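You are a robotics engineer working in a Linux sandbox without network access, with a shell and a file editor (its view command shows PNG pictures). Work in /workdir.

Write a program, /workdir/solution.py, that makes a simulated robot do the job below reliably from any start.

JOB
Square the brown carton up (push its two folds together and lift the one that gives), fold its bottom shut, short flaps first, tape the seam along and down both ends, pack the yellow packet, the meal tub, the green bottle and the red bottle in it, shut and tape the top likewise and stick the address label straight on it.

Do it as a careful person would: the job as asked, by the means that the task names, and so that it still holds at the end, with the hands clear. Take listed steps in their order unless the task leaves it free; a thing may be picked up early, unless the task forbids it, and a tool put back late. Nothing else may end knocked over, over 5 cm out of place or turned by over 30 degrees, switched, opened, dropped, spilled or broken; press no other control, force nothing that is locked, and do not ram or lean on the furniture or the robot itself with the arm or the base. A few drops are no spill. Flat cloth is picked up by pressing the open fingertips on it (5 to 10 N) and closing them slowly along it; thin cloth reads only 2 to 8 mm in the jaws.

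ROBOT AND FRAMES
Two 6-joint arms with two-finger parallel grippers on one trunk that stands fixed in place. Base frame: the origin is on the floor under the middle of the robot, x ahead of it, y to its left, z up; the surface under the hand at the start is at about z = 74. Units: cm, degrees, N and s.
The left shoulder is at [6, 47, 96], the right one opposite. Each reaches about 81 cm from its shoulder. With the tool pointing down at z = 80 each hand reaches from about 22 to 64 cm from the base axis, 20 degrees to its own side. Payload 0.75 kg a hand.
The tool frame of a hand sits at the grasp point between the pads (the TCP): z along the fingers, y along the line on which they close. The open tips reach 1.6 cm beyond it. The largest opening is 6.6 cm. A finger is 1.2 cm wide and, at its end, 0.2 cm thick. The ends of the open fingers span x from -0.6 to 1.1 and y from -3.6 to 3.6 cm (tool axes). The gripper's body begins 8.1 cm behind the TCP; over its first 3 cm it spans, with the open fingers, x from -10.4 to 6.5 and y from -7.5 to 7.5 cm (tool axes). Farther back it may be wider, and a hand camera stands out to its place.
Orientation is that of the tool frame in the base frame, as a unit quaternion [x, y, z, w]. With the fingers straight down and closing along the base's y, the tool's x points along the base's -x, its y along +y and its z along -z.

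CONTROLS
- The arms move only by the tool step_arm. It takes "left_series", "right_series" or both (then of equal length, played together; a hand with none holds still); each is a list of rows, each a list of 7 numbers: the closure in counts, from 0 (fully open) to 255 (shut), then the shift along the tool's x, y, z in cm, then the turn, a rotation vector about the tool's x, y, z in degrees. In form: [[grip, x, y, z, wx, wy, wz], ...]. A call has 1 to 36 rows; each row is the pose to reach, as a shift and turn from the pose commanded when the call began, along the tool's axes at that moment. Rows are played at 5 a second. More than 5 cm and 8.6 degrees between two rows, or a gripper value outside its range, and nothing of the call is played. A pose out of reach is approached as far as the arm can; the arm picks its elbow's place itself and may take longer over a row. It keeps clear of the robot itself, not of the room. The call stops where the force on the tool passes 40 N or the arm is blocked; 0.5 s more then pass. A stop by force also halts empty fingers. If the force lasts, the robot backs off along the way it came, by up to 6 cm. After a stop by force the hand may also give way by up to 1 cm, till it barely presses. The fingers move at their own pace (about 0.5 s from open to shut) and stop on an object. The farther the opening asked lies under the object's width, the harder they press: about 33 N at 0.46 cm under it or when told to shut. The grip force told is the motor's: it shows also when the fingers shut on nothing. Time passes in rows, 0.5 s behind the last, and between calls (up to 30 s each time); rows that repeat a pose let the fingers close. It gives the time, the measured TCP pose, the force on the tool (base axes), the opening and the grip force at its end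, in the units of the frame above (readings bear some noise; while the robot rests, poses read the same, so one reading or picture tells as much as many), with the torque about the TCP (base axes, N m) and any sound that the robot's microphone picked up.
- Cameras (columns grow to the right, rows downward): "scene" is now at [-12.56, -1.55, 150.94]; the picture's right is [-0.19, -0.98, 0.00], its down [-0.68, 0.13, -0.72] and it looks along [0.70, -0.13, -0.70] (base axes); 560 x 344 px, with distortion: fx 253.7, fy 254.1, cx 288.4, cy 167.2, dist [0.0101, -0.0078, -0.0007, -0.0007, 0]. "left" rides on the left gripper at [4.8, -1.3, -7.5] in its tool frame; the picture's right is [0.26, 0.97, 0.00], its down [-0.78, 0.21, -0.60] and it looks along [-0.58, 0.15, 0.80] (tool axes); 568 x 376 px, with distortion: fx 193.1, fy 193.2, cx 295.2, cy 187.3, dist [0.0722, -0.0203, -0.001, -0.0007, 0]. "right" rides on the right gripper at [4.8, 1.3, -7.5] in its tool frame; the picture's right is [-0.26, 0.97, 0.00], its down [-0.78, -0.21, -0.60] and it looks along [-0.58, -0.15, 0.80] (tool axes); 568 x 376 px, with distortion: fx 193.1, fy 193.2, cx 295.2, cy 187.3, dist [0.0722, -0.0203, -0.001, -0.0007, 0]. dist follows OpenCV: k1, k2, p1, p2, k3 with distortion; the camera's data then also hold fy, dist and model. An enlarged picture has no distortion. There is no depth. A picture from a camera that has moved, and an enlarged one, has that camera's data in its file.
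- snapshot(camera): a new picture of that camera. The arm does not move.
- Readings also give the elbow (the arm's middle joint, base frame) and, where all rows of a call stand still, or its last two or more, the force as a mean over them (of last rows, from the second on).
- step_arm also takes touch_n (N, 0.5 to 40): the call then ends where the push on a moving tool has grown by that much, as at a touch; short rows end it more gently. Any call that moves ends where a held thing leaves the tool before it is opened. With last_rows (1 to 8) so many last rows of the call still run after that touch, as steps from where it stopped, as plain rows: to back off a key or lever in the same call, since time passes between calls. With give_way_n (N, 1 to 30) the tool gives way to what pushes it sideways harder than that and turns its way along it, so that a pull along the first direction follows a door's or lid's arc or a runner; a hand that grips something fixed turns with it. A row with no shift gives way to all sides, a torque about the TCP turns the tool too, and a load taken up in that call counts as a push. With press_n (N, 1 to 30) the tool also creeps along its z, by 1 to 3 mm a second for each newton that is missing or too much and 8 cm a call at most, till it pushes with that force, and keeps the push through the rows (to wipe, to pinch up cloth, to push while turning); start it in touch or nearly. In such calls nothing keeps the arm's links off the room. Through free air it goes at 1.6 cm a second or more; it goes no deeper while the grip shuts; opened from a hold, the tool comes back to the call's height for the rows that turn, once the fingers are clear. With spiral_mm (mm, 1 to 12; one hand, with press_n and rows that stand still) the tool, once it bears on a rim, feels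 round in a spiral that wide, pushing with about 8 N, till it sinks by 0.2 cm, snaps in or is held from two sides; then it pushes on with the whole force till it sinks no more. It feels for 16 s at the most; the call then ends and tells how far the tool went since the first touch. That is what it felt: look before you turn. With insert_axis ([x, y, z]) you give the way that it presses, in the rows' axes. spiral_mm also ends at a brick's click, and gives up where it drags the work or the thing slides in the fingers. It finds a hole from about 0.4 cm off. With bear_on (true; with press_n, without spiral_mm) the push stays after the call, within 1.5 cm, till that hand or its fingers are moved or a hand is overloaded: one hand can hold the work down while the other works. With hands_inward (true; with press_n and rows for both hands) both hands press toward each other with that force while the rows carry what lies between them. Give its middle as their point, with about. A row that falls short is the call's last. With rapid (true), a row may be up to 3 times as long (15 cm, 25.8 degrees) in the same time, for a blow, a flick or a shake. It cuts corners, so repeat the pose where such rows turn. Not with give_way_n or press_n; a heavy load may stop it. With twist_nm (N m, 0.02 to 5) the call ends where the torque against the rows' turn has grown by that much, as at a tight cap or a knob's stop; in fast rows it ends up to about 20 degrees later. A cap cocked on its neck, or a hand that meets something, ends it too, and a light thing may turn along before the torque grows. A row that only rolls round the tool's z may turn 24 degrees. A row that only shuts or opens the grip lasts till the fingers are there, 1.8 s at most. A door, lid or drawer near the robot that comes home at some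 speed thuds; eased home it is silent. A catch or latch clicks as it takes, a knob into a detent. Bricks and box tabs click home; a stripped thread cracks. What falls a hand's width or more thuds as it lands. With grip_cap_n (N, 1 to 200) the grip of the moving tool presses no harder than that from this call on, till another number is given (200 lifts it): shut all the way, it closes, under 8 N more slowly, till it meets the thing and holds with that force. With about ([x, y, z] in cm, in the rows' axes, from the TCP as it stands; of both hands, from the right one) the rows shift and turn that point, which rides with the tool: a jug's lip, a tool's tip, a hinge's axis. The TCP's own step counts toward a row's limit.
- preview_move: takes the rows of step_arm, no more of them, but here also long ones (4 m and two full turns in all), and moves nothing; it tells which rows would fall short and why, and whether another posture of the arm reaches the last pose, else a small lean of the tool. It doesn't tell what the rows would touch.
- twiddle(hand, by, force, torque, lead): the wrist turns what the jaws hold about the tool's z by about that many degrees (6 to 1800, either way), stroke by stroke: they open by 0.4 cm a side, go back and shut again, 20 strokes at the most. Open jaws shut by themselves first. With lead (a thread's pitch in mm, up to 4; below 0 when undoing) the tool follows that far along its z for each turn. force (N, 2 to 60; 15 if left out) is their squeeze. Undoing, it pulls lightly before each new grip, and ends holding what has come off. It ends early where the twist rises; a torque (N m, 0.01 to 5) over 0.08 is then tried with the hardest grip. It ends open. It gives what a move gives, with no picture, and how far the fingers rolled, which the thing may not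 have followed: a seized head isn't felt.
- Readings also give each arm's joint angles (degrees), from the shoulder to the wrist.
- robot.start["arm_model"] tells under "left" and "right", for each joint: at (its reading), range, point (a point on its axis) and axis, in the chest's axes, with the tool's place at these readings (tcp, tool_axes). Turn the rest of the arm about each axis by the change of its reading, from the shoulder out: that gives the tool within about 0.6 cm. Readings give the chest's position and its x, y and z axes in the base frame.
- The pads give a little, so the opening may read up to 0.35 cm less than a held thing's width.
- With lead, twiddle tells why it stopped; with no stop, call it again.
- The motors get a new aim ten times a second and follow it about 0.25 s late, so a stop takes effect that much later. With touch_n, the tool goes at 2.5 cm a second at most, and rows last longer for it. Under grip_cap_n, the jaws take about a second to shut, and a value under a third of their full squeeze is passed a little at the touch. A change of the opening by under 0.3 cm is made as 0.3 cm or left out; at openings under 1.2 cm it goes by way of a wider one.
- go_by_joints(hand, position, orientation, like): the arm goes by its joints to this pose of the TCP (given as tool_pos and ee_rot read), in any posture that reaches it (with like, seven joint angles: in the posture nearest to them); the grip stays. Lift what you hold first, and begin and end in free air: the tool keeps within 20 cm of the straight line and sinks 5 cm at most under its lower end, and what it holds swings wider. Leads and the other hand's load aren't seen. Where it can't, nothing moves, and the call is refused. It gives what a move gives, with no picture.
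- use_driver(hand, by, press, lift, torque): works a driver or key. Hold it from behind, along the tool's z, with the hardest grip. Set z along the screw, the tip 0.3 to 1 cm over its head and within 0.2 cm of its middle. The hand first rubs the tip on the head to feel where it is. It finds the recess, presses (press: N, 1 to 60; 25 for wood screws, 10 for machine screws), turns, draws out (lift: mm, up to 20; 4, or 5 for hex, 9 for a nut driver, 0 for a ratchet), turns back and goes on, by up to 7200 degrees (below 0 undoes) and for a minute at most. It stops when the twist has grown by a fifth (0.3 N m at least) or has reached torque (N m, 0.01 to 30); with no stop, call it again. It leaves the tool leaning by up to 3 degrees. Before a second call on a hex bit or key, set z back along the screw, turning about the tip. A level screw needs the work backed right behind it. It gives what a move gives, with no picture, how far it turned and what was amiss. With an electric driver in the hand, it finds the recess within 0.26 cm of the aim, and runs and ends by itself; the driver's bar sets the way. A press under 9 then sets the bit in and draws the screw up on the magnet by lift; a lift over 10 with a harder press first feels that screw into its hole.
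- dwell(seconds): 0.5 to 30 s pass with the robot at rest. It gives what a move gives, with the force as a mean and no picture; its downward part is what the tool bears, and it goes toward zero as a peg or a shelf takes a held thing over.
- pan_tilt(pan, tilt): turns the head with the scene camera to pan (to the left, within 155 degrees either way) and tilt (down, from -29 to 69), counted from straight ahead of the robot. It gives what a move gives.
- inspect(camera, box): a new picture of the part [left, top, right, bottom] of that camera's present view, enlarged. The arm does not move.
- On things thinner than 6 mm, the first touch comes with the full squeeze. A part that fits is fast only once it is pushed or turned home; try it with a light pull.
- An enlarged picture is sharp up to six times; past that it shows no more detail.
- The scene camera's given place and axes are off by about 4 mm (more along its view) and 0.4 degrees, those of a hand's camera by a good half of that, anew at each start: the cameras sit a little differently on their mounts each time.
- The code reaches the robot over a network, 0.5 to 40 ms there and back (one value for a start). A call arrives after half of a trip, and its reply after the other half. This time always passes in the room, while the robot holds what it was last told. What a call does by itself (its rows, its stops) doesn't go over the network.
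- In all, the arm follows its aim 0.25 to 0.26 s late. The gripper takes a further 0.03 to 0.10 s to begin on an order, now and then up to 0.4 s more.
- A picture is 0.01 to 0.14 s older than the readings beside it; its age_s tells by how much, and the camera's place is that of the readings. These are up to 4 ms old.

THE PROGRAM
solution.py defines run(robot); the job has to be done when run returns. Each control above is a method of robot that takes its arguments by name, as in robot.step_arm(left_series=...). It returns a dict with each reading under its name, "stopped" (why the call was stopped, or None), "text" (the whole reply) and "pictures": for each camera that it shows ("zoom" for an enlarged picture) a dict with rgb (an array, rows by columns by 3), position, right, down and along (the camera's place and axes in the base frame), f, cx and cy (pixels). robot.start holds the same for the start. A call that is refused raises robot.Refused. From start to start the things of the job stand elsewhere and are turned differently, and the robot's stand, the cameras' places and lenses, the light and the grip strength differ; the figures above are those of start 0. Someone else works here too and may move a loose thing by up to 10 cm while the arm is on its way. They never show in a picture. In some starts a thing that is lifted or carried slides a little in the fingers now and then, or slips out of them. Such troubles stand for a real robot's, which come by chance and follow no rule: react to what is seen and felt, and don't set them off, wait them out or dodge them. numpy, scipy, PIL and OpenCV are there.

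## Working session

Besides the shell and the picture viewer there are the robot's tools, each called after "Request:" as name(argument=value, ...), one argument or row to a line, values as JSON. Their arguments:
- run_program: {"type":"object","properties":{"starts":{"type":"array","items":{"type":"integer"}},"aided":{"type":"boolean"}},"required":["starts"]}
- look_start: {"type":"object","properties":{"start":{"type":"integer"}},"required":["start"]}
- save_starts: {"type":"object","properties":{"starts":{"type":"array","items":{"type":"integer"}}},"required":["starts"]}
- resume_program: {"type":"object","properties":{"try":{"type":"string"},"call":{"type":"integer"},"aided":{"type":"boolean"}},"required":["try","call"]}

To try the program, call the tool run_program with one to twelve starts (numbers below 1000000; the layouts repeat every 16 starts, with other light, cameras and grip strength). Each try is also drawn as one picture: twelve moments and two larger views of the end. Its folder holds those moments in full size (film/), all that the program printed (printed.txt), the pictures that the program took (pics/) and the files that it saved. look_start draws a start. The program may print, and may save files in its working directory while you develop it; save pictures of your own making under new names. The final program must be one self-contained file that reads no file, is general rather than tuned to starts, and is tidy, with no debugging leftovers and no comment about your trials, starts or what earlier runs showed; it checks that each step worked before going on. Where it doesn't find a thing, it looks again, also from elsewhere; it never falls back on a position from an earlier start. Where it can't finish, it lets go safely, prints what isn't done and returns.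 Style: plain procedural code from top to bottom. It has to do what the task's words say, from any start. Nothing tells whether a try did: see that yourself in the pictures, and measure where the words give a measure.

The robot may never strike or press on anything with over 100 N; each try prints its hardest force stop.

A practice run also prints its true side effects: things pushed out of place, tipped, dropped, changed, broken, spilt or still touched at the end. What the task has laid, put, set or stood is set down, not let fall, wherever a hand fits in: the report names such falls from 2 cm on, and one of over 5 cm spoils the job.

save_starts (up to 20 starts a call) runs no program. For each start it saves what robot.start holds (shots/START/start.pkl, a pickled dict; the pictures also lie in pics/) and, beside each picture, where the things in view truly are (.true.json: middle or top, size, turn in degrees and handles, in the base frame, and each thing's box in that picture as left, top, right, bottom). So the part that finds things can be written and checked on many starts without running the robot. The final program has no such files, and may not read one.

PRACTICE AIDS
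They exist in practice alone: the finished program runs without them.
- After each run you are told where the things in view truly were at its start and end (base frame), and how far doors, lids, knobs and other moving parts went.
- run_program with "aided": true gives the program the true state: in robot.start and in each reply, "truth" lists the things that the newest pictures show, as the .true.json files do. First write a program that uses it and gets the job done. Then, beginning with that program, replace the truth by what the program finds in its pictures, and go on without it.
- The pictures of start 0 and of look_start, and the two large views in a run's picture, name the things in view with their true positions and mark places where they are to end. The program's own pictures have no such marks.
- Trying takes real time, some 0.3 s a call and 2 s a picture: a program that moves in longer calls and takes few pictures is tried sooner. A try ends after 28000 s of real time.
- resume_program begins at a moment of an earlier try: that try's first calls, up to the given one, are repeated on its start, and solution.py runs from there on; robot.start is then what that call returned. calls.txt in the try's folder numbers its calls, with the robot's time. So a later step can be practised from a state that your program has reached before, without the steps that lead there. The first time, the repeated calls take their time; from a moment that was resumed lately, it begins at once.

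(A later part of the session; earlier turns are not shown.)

View /workdir/pics/m.png

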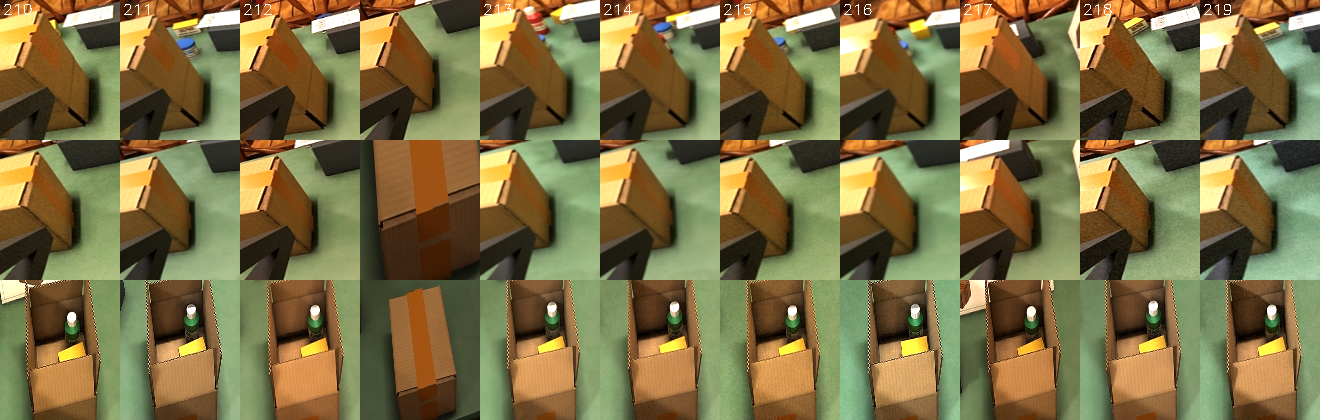

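```bash
cd /workdir && sed -n '/^def begin/,/the tape gun$/p' solution.py | tail -n +11
```

```text
# ---------------------------------------------------------------- cameras and calibration

PAN, TILT = -15, 48
SURVEY = {
    'left': [[18, -12, 123, 41, 43, -128], [23, 3, 108, 63, 68, -97], [17, 21, 115, 89, 95, -16],
             [15, 38, 95, 81, 104, -20], [32, 42, 51, 56, 65, 117], [60, 45, 46, -7, 74, 55],
             [64, 37, 63, -24, 92, 10], [66, 37, 71, -76, 70, -52], [69, 26, 91, -71, 49, -124]],
    'right': [[49, 39, 48, 17, 88, 72], [64, 47, 49, -32, 82, 100], [67, 40, 61, -29, 88, 49],
              [66, 44, 57, -60, 106, -72], [66, 32, 89, -81, 80, -102], [27, 20, 65, 16, 91, -95],
              [20, 5, 111, 35, 51, -93], [16, -6, 124, 81, 52, 3], [26, 7, 114, 88, 39, 78]]}
# Usual sizes of the errors: per arm its joint zeros, shoulder and camera mount; then the head camera.
ERROR_SIZES = np.array(([1.2, .5, .5, 3, 3, 3] + [.7] * 3 + [.15] * 6) * 2 + [.5] * 3 + [.35] * 3)


def camera_pose(view, error):
    if view['hand']:
        position, axes = corrected(view['hand'], view['joints'], error)
        return position + axes @ (view['mount'][0] + error[9:12]), axes @ turn(error[12:]) @ view['mount'][1]
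    return view['mount'][0] + error[:3], turn(error[3:]) @ view['mount'][1]


def make_view(picture, hand=None):
    """A picture with its lens and its camera's corrected pose."""
    mount = np.array(picture['position']), np.c_[picture['right'], picture['down'], picture['along']]
    lens = np.array([[picture['f'], 0, picture['cx'] - .5],
                     [0, picture.get('fy', picture['f']), picture['cy'] - .5], [0, 0, 1]])
    view = dict(rgb=np.asarray(picture['rgb'], np.uint8), hand=hand, mount=mount, lens=lens,
                dist=np.array(picture.get('dist', np.zeros(5)), float))
    if hand:
        tool = read_pose(hand)
        view.update(joints=joints_of(hand, tool), mount=(tool[1].T @ (mount[0] - tool[0]), tool[1].T @ mount[1]))
    view['pose'] = camera_pose(view, STATE[hand]['error'] if hand else STATE['scene_error'])
    return view


def snapshot(camera):
    view = make_view(call('snapshot', camera=camera)['pictures'][camera], camera if camera in HANDS else None)
    if camera == 'scene':
        STATE['head'] = dict(view, rgb=None, size=view['rgb'].shape[1::-1], pose=view['mount'])
    return view


def zoom(point, half_width):
    """Enlarged head picture of what lies within half_width cm of the point."""
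    head = STATE['head']
    size = np.array(head['size'])
    depth = (np.asarray(point) - head['pose'][0]) @ head['pose'][1][:, 2]
    half = min(half_width * head['lens'][0, 0] / depth / size[0], .5) * size
    middle = np.clip(project(head, point), half, size - half)
    box = [int(v) for v in np.r_[middle - half, middle + half]]
    return make_view(call('inspect', camera='scene', box=box)['pictures']['zoom'])


def project(view, points):
    d = (np.asarray(points, float) - view['pose'][0]) @ view['pose'][1]
    xy = d[..., :2] / np.maximum(d[..., 2:], .5)
    r2 = np.minimum((xy * xy).sum(-1, keepdims=True), 3.5)
    xy = xy * (1 + view['dist'][0] * r2 + view['dist'][1] * r2 * r2)
    skew = view['dist'][[3, 2]]
    xy = xy + 2 * xy * (xy @ skew)[..., None] + r2 * skew
    return xy * np.diag(view['lens'])[:2] + view['lens'][:2, 2]


def sight_lines(view, pixels):
    """Unit directions through pixels, in the camera's own axes."""
    xy = cv2.undistortPoints(np.array(pixels, float).reshape(-1, 1, 2), view['lens'], view['dist'])[:, 0]
    return unit(np.c_[xy, np.ones(len(xy))])


def common_features(views):
    """Spots that two views share: both views' numbers and both sight lines."""
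    found = []
    for view in views:
        grey = 255 * (cv2.cvtColor(view['rgb'], cv2.COLOR_RGB2GRAY) / 255) ** .6
        spots, looks = cv2.SIFT_create(1200, contrastThreshold=.015).detectAndCompute(grey.astype(np.uint8), None)
        pixels = np.array([spot.pt for spot in spots]) - .25
        found.append((pixels, sight_lines(view, pixels), np.sqrt(looks / looks.sum(1, keepdims=True))))
    pairs = []
    for i, j in itertools.combinations(range(len(views)), 2):
        if not (views[i]['hand'] or views[j]['hand']):
            continue
        unlike = 1 - found[i][2] @ found[j][2].T
        best, own = unlike.argmin(1), np.arange(len(unlike))
        first, second = np.partition(unlike, 1, axis=1)[:, :2].T
        on_fingers = norm(found[i][0] - found[j][0][best]) < 4
        k = own[(first < .64 * second) & (unlike.argmin(0)[best] == own) & ~on_fingers]
        pairs.append((np.full(len(k), i), np.full(len(k), j), found[i][1][k], found[j][1][best[k]]))
    return [np.concatenate(column) for column in zip(*pairs)]


def feature_lines(views, features, errors):
    """For each shared spot the first camera's place, the way to the second, and both sight lines."""
    parts = {'left': errors[:15], 'right': errors[15:30], None: errors[30:]}
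    places, axes = map(np.array, zip(*[camera_pose(view, parts[view['hand']]) for view in views]))
    i, j, a, b = features
    return places[i], places[j] - places[i], np.einsum('nij,nj->ni', axes[i], a), np.einsum('nij,nj->ni', axes[j], b)


def feature_misses(views, features, errors):
    """By how many pixels the two sight lines of each spot miss each other."""
    _, way, a, b = feature_lines(views, features, errors)
    across_a, across_b = np.cross(way, a), np.cross(way, b)
    return 193 * (across_a * b).sum(1) / np.sqrt((across_a ** 2 + across_b ** 2).sum(1))


def solve_errors(views):
    """The errors of arms and cameras that make the sight lines meet, and the flat carton lie on the table."""
    features = common_features(views)
    errors = np.zeros(len(ERROR_SIZES))
    for scale in (20, 14, 10, 7, 5, 4, 3, 2.5, 2, 1.6, 1.3, 1, 1):
        misses = feature_misses(views, features, errors)
        slopes = np.stack([feature_misses(views, features, errors + 1e-3 * e) - misses
                           for e in np.eye(len(errors))], 1) / 1e-3
        change = np.zeros(len(errors))
        for _ in range(8):
            weights = (scale + (misses + slopes @ change) ** 2 / scale) ** -2
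            change = -np.linalg.solve(slopes.T * weights @ slopes + np.diag(ERROR_SIZES ** -2),
                                      slopes.T @ (weights * misses) + errors / ERROR_SIZES ** 2)
        errors += change
    place, way, a, b = feature_lines(views, features, errors)
    normal = np.cross(a, b)
    spots = place + a * ((np.cross(way, b) * normal).sum(1) / (norm(normal) ** 2 + 1e-9))[:, None]
    good = (abs(feature_misses(views, features, errors)) < 1) & (norm(normal) > .2)
    heights = spots[good & (abs(spots - [48, -15, TABLE + 1]) < [16, 22, 2.5]).all(1), 2]
    require(len(heights) > 20, 'the cameras could not be calibrated')
    commonest = heights[(abs(heights - heights[:, None]) < .2).sum(1).argmax()]
    errors[[8, 23, 32]] += TABLE + 1.12 - np.median(heights[abs(heights - commonest) < .4])
    return errors


def calibrate():
    """Looks at the table from many postures to learn where hands and cameras truly are."""
    call('pan_tilt', pan=PAN, tilt=TILT)
    rest(*HANDS)
    views = [snapshot('scene'), zoom([48, -13, 75], 27), zoom([76, -10, 82], 30), zoom([50, 18, 77], 27)]
    for hand in HANDS:
        for q in SURVEY[hand]:
            move(wait=2, **{hand: pose_of(hand, q * MIRROR[hand])})
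            views.append(snapshot(hand))
        rest(hand)
    errors = solve_errors(views)
    STATE['left']['error'], STATE['right']['error'], STATE['scene_error'] = np.split(errors, [15, 30])


# ---------------------------------------------------------------- finding things

def block(xs, ys, zs):
    return np.array(list(itertools.product(xs, ys, zs)), float)


def drum(*rings, middle=(0, 0)):
    """Points on rings given as (radius, height)."""
    return np.array([[middle[0] + r * np.cos(a), middle[1] + r * np.sin(a), z]
                     for r, z in rings for a in np.arange(20) * np.pi / 10])


def bottle(colour):
    return [(colour, drum((2.1, 0), (2.1, 5.8), (1.2, 7))), ('any', drum((2.1, 1.4), (2.1, 3.9))),
            (colour, drum((2.1, 3.9), (2.1, 5.8), (1.2, 7))), ('white', drum((1.2, 7.1), (1.2, 8.5)))]


# Coloured convex parts, painted in this order, about the middle of each thing's footprint.
SHAPES = {
    'yellow packet': [('any', block((-3.75, 3.75), (-2.25, 2.25), (0, 3.5))),
                      ('yellow', block((-3.75, 3.75), (-2.25, 2.25), (3.5,)))],
    'meal tub': [('any', drum((2.6, 0), (2.6, 3.5))), ('blue', drum((2.75, 3.5), (2.75, 4.5)))],
    'green bottle': bottle('green'),
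    'red bottle': bottle('red'),
    'label': [('dark', block((-2.8, 8.4), (-6, 6), (0, 7.4))), ('white', block((-5.7, 5.7), (-3.8, 3.8), (7.5,)))],
    'flat carton': [('card', block((-12.6, 12.6), (-37.1, .1), (.2, 1)))],
    'tape gun': [('tape', drum((5.35, .5), (5.35, 5.3), middle=(3.7, .9))),
                 ('red', drum((3.6, 5.3), middle=(3.7, .9))),
                 ('red', block((-15.2, -2.6), (-2.7, -.7), (1.3, 4.5)))]}
YAWS = {'yellow packet': range(0, 180, 30), 'label': range(-60, 61, 15), 'flat carton': range(-60, 61, 10),
        'tape gun': range(-90, 91, 12)}
AREAS = {'flat carton': ((47, -12), (24, 30)), 'label': ((53, 20), (16, 11)), 'tape gun': ((47, -45), (24, 36))}
LONG, SHORT, DEEP, FLAP, BOARD = 22., 15., 9.8, 7.5, .35


def colour_masks(view):
    """Pixels of each colour, judged against the green table, which takes out the camera's cast."""
    if 'masks' not in view:
        rgb = cv2.GaussianBlur(view['rgb'].astype(np.float32), (0, 0), .8) + 2
        red, blue, light = np.log(rgb[..., 0] / rgb[..., 1]), np.log(rgb[..., 2] / rgb[..., 1]), rgb.max(2)
        table, table_light = (red < -.04) & (red > -.42) & (blue < -.15) & (light > 30), 85
        if table.sum() > 500:
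            red -= np.clip(np.median(red[table]) + .19, -.12, .12)
            blue -= np.clip(np.median(blue[table]) + .34, -.12, .12)
            table_light = np.median(light[table])
        table = (red < -.07) & (red > -.42) & (blue < -.17)
        grey = (abs(red) < .22) & (blue > red - .62) & (blue < .18) & ~table
        white = grey & (light > 1.25 * table_light)
        view['masks'] = dict(
            table=table, white=white, dark=(grey & ~white) | (light < 18), any=~table,
            card=(red > .17) & (red < .7) & (blue < -.33) & (blue > -.75 - red) & (light > 18) & ~grey,
            tape=(red > .42) & (red < .9) & (blue < -.65 - red),
            yellow=(red > -.02) & (red < .47) & (blue < -.78 - .7 * red) & (light > 1.15 * table_light),
            red=(red > .9) | (red > .7) & (blue > -.55), green=(red < -.42) & (blue < -.1),
            blue=(blue > .15) & (blue > red + .28) & (light > 25))
    return view['masks']


def colour_score(view, colour):
    """Per pixel, how well it agrees with a part of this colour; dark pixels may be an arm in the way."""
    masks = colour_masks(view)
    if colour == 'any':
        return np.where(masks['table'], -.5, .2).astype(np.float32)
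    return np.select([masks[colour], masks['dark'], masks['table']], [1, -.1, -1], -.5).astype(np.float32)


def agreement(view, parts):
    """Sum of the pixel scores under the painted parts, and the number of these pixels."""
    scores = view.setdefault('scores', {})
    colours = list({colour: 0 for colour, _ in parts})
    canvas = np.zeros(view['rgb'].shape[:2], np.uint8)
    for colour, points in parts:
        outline = cv2.convexHull(np.rint(project(view, points) * 16).astype(np.int32))
        cv2.fillConvexPoly(canvas, outline, colours.index(colour) + 1, cv2.LINE_8, 4)
    left, top, width, height = cv2.boundingRect(canvas)
    window = np.s_[top:top + height, left:left + width]
    for colour in set(colours) - set(scores):
        scores[colour] = colour_score(view, colour)
    total = sum(scores[colour][window][canvas[window] == k + 1].sum() for k, colour in enumerate(colours))
    return float(total), cv2.countNonZero(canvas)


def fit(view, model, start, steps, doubt=0.):
    """The model's numbers that best explain the picture, and the mean pixel score (1 at best).

    Leaving the start by a step has to gain more than the doubt, in pixels.
    """
    def score(numbers):
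        stray = (numbers - start) / np.maximum(steps, 1e-6)
        return np.array(agreement(view, model(numbers))) - [doubt * stray @ stray, 0]

    best = np.array(start, float)
    top = score(best)
    chance = np.random.default_rng(0)
    for size in .62 ** np.arange(9):
        for directions in np.eye(len(best)), np.linalg.qr(chance.normal(size=(len(best),) * 2))[0]:
            for stride in np.r_[directions, -directions] * steps * size:
                for _ in range(6):
                    trial = score(best + stride)
                    if trial[0] <= top[0]:
                        break
                    best, top = best + stride, trial
    return best, top[0] / max(top[1], 1)


def on_table(place):
    return np.array([place[0], place[1], TABLE]), turn(place[2] * Z)


def standing(shape, place):
    return [(colour, placed(points, on_table(place))) for colour, points in shape]


def refit(view, name, place):
    return fit(view, lambda numbers: standing(SHAPES[name], numbers), place, [1.2, 1.2, 6 * (name in YAWS)])


def search(view, name, area=None):
    """Best place (x, y, yaw) of a thing within an area (middle, half size), and its score."""
    middle, span = area or AREAS.get(name, ((47, 16), (23, 18)))
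    shape, yaws = SHAPES[name], YAWS.get(name, [0])
    grid = block(*[np.arange(m - s, m + s + .1, .8) for m, s in zip(middle, span)], (0,))
    chance = np.random.default_rng(0)
    probes = [(colour, chance.dirichlet([2 / len(points)] * len(points), 40) @ points)
              for colour, points in shape if colour != 'any']
    trials = []
    for yaw in yaws:
        total = np.zeros(len(grid))
        for colour, points in standing(probes, (0, 0, yaw)):
            pixels = project(view, grid[:, None] + points).astype(np.float32)
            hits = cv2.remap(colour_masks(view)[colour].astype(np.float32), pixels, None, cv2.INTER_NEAREST)
            total += np.log(hits.mean(1) + .05)
        place = np.r_[grid[total.argmax(), :2], yaw]
        trials.append((agreement(view, standing(shape, place))[0], tuple(place)))
    return refit(view, name, max(trials)[1])


def lying_carton(place):
    """The unfolded carton on its side, from its left fold's (x, y, yaw) and the angle at that fold."""
    up = turn(-np.clip(place[3], 0, 120) * X) @ [0, -SHORT, 0]
    corners = np.array([0 * Y, -LONG * Y, up - LONG * Y, up]) + BOARD * Z
    parts = []
    for k, half in enumerate(DEEP / 2 + FLAP + np.array([.4, 0, .4, 0])):
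        edge = corners[[k, (k + 1) % 4]]
        edge = edge + BOARD * unit(np.cross(X, edge[1] - edge[0]))
        parts.append(('card', np.r_[edge - half * X, edge + half * X]))
    return standing(parts, place)


def upright_carton(numbers, height):
    """The carton with its upper short creases at this height: x, y, yaw, skew, far, left, near, right flap."""
< truncated lines 297-307 >
...d(('card', np.r_[crease, crease + FLAP * (np.cos(fold) * Z - np.sin(fold) * outward)]))
    return standing(parts, numbers)


def turn_head(pan):
    call('pan_tilt', pan=pan, tilt=TILT)
    snapshot('scene')


def look_for(look, least):
    """What look() sees with the least score or more, or None; failing at first, it looks with the head turned."""
    found, score = look()
    for pan in PAN + 30, PAN - 30:
        if score < least:
            turn_head(pan)
            found, score = look()
            turn_head(PAN)
    return found if score >= least else None


def find(name):
    """Place of a thing on the table, by the head camera."""
    def look():
        rough, _ = search(snapshot('scene'), name)
        size = max(norm(points).max() for _, points in SHAPES[name])
        return refit(zoom(placed(SHAPES[name][0][1].mean(0), on_table(rough)), min(12 + size, 29)), name, rough)

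    place = look_for(look, .2)
    require(place is not None, f'the {name} was not found')
    return place


def carried(pose, place, target):
    """The pose after what lies at place (x, y, yaw) has been moved to the target."""
    origin = on_table(place)[0]
    return shifted(swung(pose, origin, (target[2] - place[2]) * Z), on_table(target)[0] - origin) + pose[2:]


def approach(hand, name, place, far, near):
    """Brings the hand through two poses over a thing and returns its place as the hand's camera sees it.

    If the thing has been moved meanwhile, the hand is withdrawn and None is returned.
    """
    travel(hand, far)
    seen, score = refit(snapshot(hand), name, place)
    if score > .2 and (abs(seen - place) < [2.5, 2.5, 15]).all():
        move(2, wait=1, **{hand: carried(near, place, seen)})
        if agreement(snapshot(hand), standing(SHAPES[name], seen))[0] > 0:
            return seen
    withdraw(hand)
    return None


def see_lying(guess):
    """Place and opening angle of the lying carton, which was last seen as given."""
    def look():
        view = zoom(placed([0, -15, 7], on_table(guess)), 32)
        starts = [np.r_[search(view, 'flat carton', (guess[:2], (14, 14)))[0], 2]]
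        starts += [np.r_[guess[:3], angle] for angle in (35, 85, 110)]
        return max((fit(view, lying_carton, start, [2, 4, 5, 10]) for start in starts),
                   key=lambda found: agreement(view, lying_carton(found[0]))[0])

    place = look_for(look, .3)
    require(place is not None, 'the carton was lost from sight')
    return place


def see_box(flaps):
    """Updates the standing carton's place; its flaps are about as given (far, left, near, right)."""
    def model(numbers):
        return upright_carton(numbers, STATE['height'])

    def look():
        view = zoom([*STATE['box'][:2], (TABLE + STATE['height']) / 2 + 3], 32)
        skew = 0 if STATE['taped'] else 4
        start, _ = fit(view, model, np.r_[STATE['box'][:4], flaps], [1.5, 1.5, 5, skew, 0, 0, 0, 0], 12)
        return fit(view, model, start, [.5, .5, 2, skew / 2, 6, 6, 6, 6], 12)

    place = look_for(look, .12)
    require(place is not None, 'the carton is not standing as it should')
    STATE['box'] = place


def box_frame():
    """Origin in the middle between the upper short creases, x along the seam."""
    return shifted(on_table(STATE['box']), (STATE['height'] - TABLE) * Z)


def on_box(point, axes):
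    """Pose with the fingertips at a point of the box frame, the axes given in that frame too."""
    return tip_at(placed(point, box_frame()), box_frame()[1] @ axes)


# ---------------------------------------------------------------- squaring the carton up

FOLD_SPOT = np.array([43, -9.5, 0])     # where the flat carton's left fold is brought: x, y, yaw
BOX_SPOT = np.array([43, -9, -7])       # where its bottom is shut and taped


def slide_carton(place):
    """Presses the lying carton flat and slides it to where both hands have room at its folds.

    It turns with the fingers only while it slides, so a short way gets a detour.
    """
    target = FOLD_SPOT + .1 * (FOLD_SPOT - place[:3])
    detour = (place[:3] + target) / 2 - max(6 - norm((target - place[:3])[:2]), 0) * Y
    spot = tip_at(placed([0, -18.5, 1.1], on_table(place)), turn(place[2] * Z) @ DOWN)
    travel('right', raised(spot, 3 + SHORT * np.sin(np.radians(place[3]))) + (OPEN,))
    move(1, right=spot)
    push('right', -8 * Z)
    move(wait=1, right=spot)
    move(1.2, 2, right=[carried(spot, place, detour), carried(spot, place, target)])
    relax('right')
    move(1, right=raised(where('right'), 3 + place[3] / 4))
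    withdraw('right')


def left_fold(place, slant, out=0., up=0.):
    """Left fingertips on the table against the left fold."""
    return tip_at(placed([0, out, up], on_table(place)), turn(place[2] * Z) @ lean(-12, slant, x=-X))


def open_carton(place):
    """Pushes the two folds together and lifts the right one; let go, it sinks part of the way back."""
    def fold(angle, radius=SHORT, up=.3):
        point = -LONG * Y + turn(-angle * X) @ [0, -radius, 0] + up * Z
        return tip_at(placed(point, on_table(place)), turn(place[2] * Z) @ lean(0, -30, y=-X))

    move(left=[left_fold(place, 40, 0, 18) + (0,), left_fold(place, 40, 1.5, 3)],
         right=[fold(0, 17, 18) + (OPEN,), fold(0, 17, 3)])
    for hand in HANDS:
        correct(hand)
    move(1, left=left_fold(place, 40, 1.5), right=fold(0, 17, .1))
    for angles in (0, 0, 0), (4, 8, 12, 16, 20), (25, 30, 35, 40), (46, 52, 58, 64), (70, 76, 82, 86):
        force = turn(place[2] * Z) @ turn(-np.mean(angles) * X) @ Y * np.interp(angles[0], [0, 70], [13, 7])
        push('right', force)
        push('left', -1.1 * force * [1, 1, 0] - [0, 1, 3])
        move(1.6, left=left_fold(place, 40), right=[fold(angle) for angle in angles])
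    call('dwell', seconds=15)
    relax(*HANDS)
    move(1.2, left=left_fold(place, 40), right=[fold(angle, 14.5) for angle in range(78, 29, -8)] + [fold(27, 19)])
    move(left=[left_fold(place, 40, 2, 1), left_fold(place, 40, 8, 20)], right=fold(25, 21, 12))
    rest(*HANDS)


def overbend_walls(place, seconds):
    """Takes the raised fold in the jaws and holds the walls far past square, since the creases spring back."""
    def fold(angle):
        slant = np.radians(min(90 - angle / 2, 58))
        lower_tip = turn(-angle * X) @ [0, np.interp(angle, [45, 90], [1.4, 2.2]), -BOARD]
        spread = (.4 - lower_tip[2]) / np.sin(slant)
        point = -LONG * Y + BOARD * Z + turn(-angle * X) @ [0, -SHORT, 0]
        point += lower_tip + spread / 2 * np.array([0, np.cos(slant), np.sin(slant)])
        axes = turn(place[2] * Z) @ lean(0, -np.degrees(slant), x=-X)
        return tip_at(placed(point, on_table(place)), axes) + (max(spread - .1, 1.3),)

    def roll(first, last, leftward, downward):
        push('right', leftward * Y - downward * Z)
        move(1.2, right=[fold(angle) for angle in np.linspace(first, last, int(abs(last - first) / 4) + 2)])

    start = place[3] - np.interp(place[3], [30, 80], [2, 0])
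    move(wait=1, left=[left_fold(place, 45, 4, 18) + (0,), left_fold(place, 45, 2, 3)],
         right=[raised(backed(fold(start), 8), 5) + (OPEN,), backed(fold(start), 5)])
    for hand in HANDS:
        correct(hand)
    move(1, wait=2, left=[left_fold(place, 45, 1.5), left_fold(place, 45)], right=[fold(start)[:2], fold(start)])
    push('left', -5 * Y - 3 * Z)
    roll(start, max(start, 80), 6, 1)
    roll(max(start, 84), 100, 7, 21)
    relax('left')
    move(2.5, left=[left_fold(place, 46, 2, .7), left_fold(place, 43, 5.5, 5), left_fold(place, 45, 9, 20)],
         right=[fold(angle) for angle in (103, 107, 114)])
    rest('left')
    if see_lying(place)[3] > 95:
        roll(114, 139, 3, 7)
        call('dwell', seconds=seconds)
        roll(139, 104, 0, 3)
    roll(104, 84, -1, -3)
    relax('right')
    move(1.5, right=backed(fold(80), 7))
    rest('right')


def square_up():
    """Turns the flat carton into a square tube that lies on its side, and returns its place."""
    place = np.r_[find('flat carton'), 2]
    for _ in range(12):
        if place[3] < 45 and (abs(place[:3] - FOLD_SPOT) > np.array([2, 1.7, 6]) * (1 + place[3] / 30)).any():
            slide_carton(place)
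        elif place[3] < 16:
            open_carton(place)
        else:
            overbend_walls(place, float(np.clip(3 * (91 - place[3]), 5, 24)))
        place = see_lying(place)
        if place[3] > 88:
            return place
    require(False, 'the carton could not be squared up')


def stand_up(place):
    """Takes the lying tube by its upper sheet and stands it on its top flaps."""
    table, angle = on_table(place), np.radians(place[3])
    pinch = (placed([-1.4 - DEEP / 2, -LONG / 2 - SHORT * np.cos(angle), SHORT * np.sin(angle) + .55], table),
             table[1] @ frame(X, x=-Y))
    before = backed(pinch, 9.5)[0], turn(15 * Y) @ pinch[1]
    travel('right', shifted(before, [0, -8, 10]) + (5,))
    move(right=before)
    settle('right')
    move(2, right=pinch)
    grip(right=0)
    if gap('right') < .15:
        grip(right=5)
        move(2, right=before)
        withdraw('right')
        return False
    standing_at = placed([0, -SHORT / 2, DEEP + FLAP + 1.8], on_table(BOX_SPOT))

    def lifted(share):
        pitch = np.radians(90 * share)
        point = pinch[0] + share * (np.r_[BOX_SPOT[:2] + [8, -6], 0] - pinch[0])
        point[2] = TABLE + 15.6 * np.cos(pitch) + 17.3 * np.sin(pitch) + 3
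        return point, turn(place[2] * (1 - share) * Z) @ turn(90 * share * Y) @ frame(X, x=-Y)

    way = [lifted(share) for share in np.linspace(0, 1, 13)]
    middle = np.r_[BOX_SPOT[:2] + [.5, -6], 0]
    way += [swung(way[-1], middle, -yaw * Z) for yaw in range(6, 91, 6)]
    down = standing_at, turn(BOX_SPOT[2] * Z) @ DOWN
    move(right=way + [raised(down, 2)], wait=1)
    correct('right')
    move(.5, right=down, wait=1)
    grip(right=3)
    move(2, right=raised(down, 12))
    STATE.update(box=np.r_[BOX_SPOT, 0, 0, 0, 0, 0], height=TABLE + 17.8, clear=TABLE + 29)
    rest('right')
    see_box([0] * 4)
    return True


def erect_carton():
    place = square_up()
    for _ in range(3):
        if stand_up(place):
            return
        place = see_lying(place)
    require(False, 'the carton could not be stood up')


# ---------------------------------------------------------------- folding flaps

def about_crease(pose, point, vector):
    """The pose turned about a crease; point and turn are given in the box frame."""
    return swung(pose, placed(point, box_frame()), box_frame()[1] @ vector)


def flap_point(angle, radius):
    """How far in and how high a fingertip is that folds a flap; it starts near the flap's edge."""
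    radius = np.interp(angle, [-20, 0, 45, 80], [6.6, 6.3, radius + .8, radius])
    return radius * np.sin(np.radians(angle)), radius * np.cos(np.radians(angle))


def crease_short_flap(end):
    """Pinches the far (1) or near (-1) short flap and bends it in, since a new crease is stiff."""
    def at(height):
        pose = on_box([end * (LONG + BOARD) / 2, 3.4, height], lean(0, -24, x=-Y))
        return about_crease(pose, end * LONG / 2 * X, -STATE['box'][3] * Z)

    travel('right', backed(at(4.8), 5.5) + (4.5,))
    settle('right')
    move(1.5, right=at(4.8))
    grip(right=0)
    bends = [about_crease(at(4.8), end * LONG / 2 * X, -end * angle * Y) for angle in range(5, 51, 5)]
    move(right=bends + bends[:3:-1])
    grip(right=4.5)
    move(2, right=backed(goal('right'), 7))


def near_flap(angle, side=5.8, up=0., slant=55):
    inward, height = flap_point(angle, 4.5)
    return on_box([inward - LONG / 2, side, height + up], lean(-slant, 0, x=-X))


def far_flap(angle, side=2.5, up=0.):
    inward, height = flap_point(angle, 4.5)
    slants = [np.interp(angle, [0, 40, 80], course) for course in ([-5, -18, -8], [-30, -12, -12])]
    return on_box([LONG / 2 - inward, side, height + up], lean(*slants, x=-Y))


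def right_flap(angle, up=0.):
    inward, height = flap_point(angle, 5.3)
    return on_box([1.5, inward - SHORT / 2, height + .4 + up], lean(15, -20, x=-Y))


def left_flap(angle, up=0., back=0.):
    inward, height = flap_point(angle, 5)
    return on_box([-5 - back, SHORT / 2 - inward - 2.7, height + .4 + up], lean(-40, 30, x=[-1, .7, 0]))


def is_down(hand, slack=2.):
    return where(hand)[0][2] < goal(hand)[0][2] + slack


def fold_short_flaps():
    """Presses the near flap down with the left hand and the far one with the right hand."""
    for end in (1, -1):
        crease_short_flap(end)
        withdraw('right')
        see_box([20, 0, 10 - 10 * end, 0])
    angles = range(0, 96, 5)
    for _ in range(3):
        move(left=near_flap(-20, up=4) + (OPEN,), right=far_flap(-20, up=3) + (0,))
        steer([dict(left=near_flap(-5), right=far_flap(-5))])
        move(left=list(map(near_flap, angles)), right=list(map(far_flap, angles)))
        move(1, right=far_flap(95, .8))
        if all(map(is_down, HANDS)):
            see_box([90, 0, 85, 0])
            return
        move(2, left=near_flap(40, up=8), right=far_flap(40, up=8))
        rest(*HANDS)
        see_box([35, 0, 35, 0])
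    require(False, 'the short flaps do not go down')


def hold_flaps_down():
    move(1, left=left_flap(88))
    push('left', -9 * Z)
    move(left=left_flap(88))
    require(is_down('left'), 'the left flap does not go down')


def shut_flaps():
    """Folds the short flaps, then the long ones; the left hand is left holding them down.

    Pinched and half folded by the left hand, the left flap keeps both short flaps down
    while the right hand folds the right flap over them.
    """
    fold_short_flaps()
    move(.3, wait=2, left=near_flap(91, (SHORT + BOARD) / 2, slant=47) + (0,))
    corner = goal('left')
    push('left', -5 * Z)
    move(left=[about_crease(corner, [0, SHORT / 2, .4], angle * X) for angle in range(4, 49, 4)])
    relax('right')
    move(right=[far_flap(60, -1, 8), right_flap(-28, 4) + (5,)])
    see_box([90, 45, 85, 0])
    move(2, right=right_flap(-25))
    hold = where('left')[0], goal('left')[1]
    steer([dict(left=hold, right=right_flap(angle)) for angle in (-8, 0, 10, 20, 30, 40, 50, 62, 75, 88)])
    push('right', -7 * Z)
    move(right=right_flap(88))
    require(is_down('right'), 'the right flap does not go down')
    see_box([90, 45, 90, 90])
    corner = where('left')[0], goal('left')[1]
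    relax('left')
    move(left=[about_crease(corner, [0, SHORT / 2, .4], -angle * X) for angle in range(4, 29, 4)])
    grip(left=3.5)
    move(1.5, left=backed(goal('left'), 11))
    move(left=left_flap(-20, 6, 10) + (OPEN,))
    see_box([90, 22, 90, 90])
    move(left=[left_flap(5, 5), left_flap(5)])
    steer([dict(left=left_flap(angle)) for angle in (20, 35, 50, 65, 80, 88)])
    hold_flaps_down()
    relax('right')
    move(2, right=raised(where('right'), 6))
    withdraw('right')
    see_box([90] * 4)


# ---------------------------------------------------------------- the tape gun
```

```bash
cd /workdir && sed -n '/^def pack()/,/the job$/p' solution.py | tail -n +17; wc solution.py
```

```text
# ---------------------------------------------------------------- the label

LABEL_SPOT = np.array([0, 3.3, .6])     # in the box frame
LABEL_GRIP = -4.3                       # where the fingertips hold it, from its middle
FLAT_LABEL = (-5.7, 0), (5.7, 0)        # side views, as (along, up)
HANGING_LABEL = (-5.7, .2), (-2, -.7), (1.5, -2.3), (4.6, -4.2)


def on_label(label, along, up, pitch):
    """The left hand's pose for the label's near end; label is the pose of its middle when flat."""
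    return tip_at(placed([LABEL_GRIP + along, 0, up], label), label[1] @ turn(pitch * Y) @ frame(X, x=Y))


def peel_label():
    """Peels the label off by the end that stands over the feeder's bar; tells whether it got there."""
    def on_feeder(place, *grip_pose):
        return on_label(raised(on_table(place), 7.5), *grip_pose)

    place = find('label')
    place = approach('left', 'label', place, on_feeder(place, -3, 6, 40) + (OPEN,), on_feeder(place, -5, 3, 25))
    if place is None:
        return False
    move(2, wait=2, left=on_feeder(place, -4, 0, 18) + (3,))
    for _ in range(2):
        settle('left')
    move(1, wait=1, left=on_feeder(place, 0, 0, 18))
    settle('left')
    grip(left=0)
    move(.6, 3, left=[on_feeder(place, 1.2, 3.5, 30), on_feeder(place, 3, 7.5, 30), on_feeder(place, 3, 13, 10)])
    return True


def see_label(label, profile):
    """How the label is shifted along and across, turned and drooping from this pose; None if it is not there.

    The profile gives points (along, up) of its side view.
    """
    def model(numbers):
        points = np.array([[along, side, up * numbers[3]] for along, up in profile for side in (-3.8, 3.8)])
        return [('white', placed(points @ turn(numbers[2] * Z).T + [*numbers[:2], 0], label))]

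    return look_for(lambda: fit(zoom(label[0], 15), model, [0, 0, 0, 1], [1, 1, 5, .1], 10), .25)


def lay_label(held):
    """Lays the held label on the carton, far end first, and presses it down from end to end."""
    def dabs(*alongs):
        return [on_box(LABEL_SPOT + [along, side, up], lean(0, -25, x=-Y))
                for along in alongs for side in (-2.2, 2.2) for up in (1.2, .3, -.4, -.4, -.4, 1.2)]

    move(.5, 3, left=[on_label(held, 1, 4.3, 10), on_label(held, .4, 2.6, 11)])
    correct('left')
    move(.5, 3, left=on_label(held, .1, .7, 22))
    travel('right', raised(dabs(3.9)[0], 2) + (2,), TABLE + 20)
    settle('right')
    move(1.7, right=dabs(3.9, 2.8)[:-1])
    move(wait=2, left=on_label(held, .1, 1.4, 22) + (1.5,))
    move(.7, left=[on_label(held, -2, 1.4, 22), on_label(held, -5, 2, 22), on_label(held, -8, 6, 22)])
    withdraw('left')
    move(1.7, right=dabs(2.8)[-1:] + dabs(-.6, -1.7, -3, -4.1))
    withdraw('right')


def stick_label():
    spot = placed(LABEL_SPOT, box_frame()), box_frame()[1]
    off = None
    for _ in range(4):
        if not peel_label():
            continue
        move(2.5, wait=1, left=[on_label(spot, 1, 11, 10), on_label(spot, 1, 6.5, 10)])
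        settle('left')
        off = see_label((placed([1, 0, 6.5], spot), spot[1]), HANGING_LABEL)
        if off is not None:
            break
        withdraw('left')
    require(off is not None, 'the label could not be picked up')
    axes = spot[1] @ turn(-off[2] * Z)
    lay_label((spot[0] - axes[:, 1] * off[1], axes))
    see_box([90] * 4)
    off = see_label((placed(LABEL_SPOT, box_frame()), box_frame()[1]), FLAT_LABEL)
    require(off is not None and abs(off[2]) < 6, 'the label is not straight on the carton')


# ---------------------------------------------------------------- the job
 1670  9079 70881 solution.py
```

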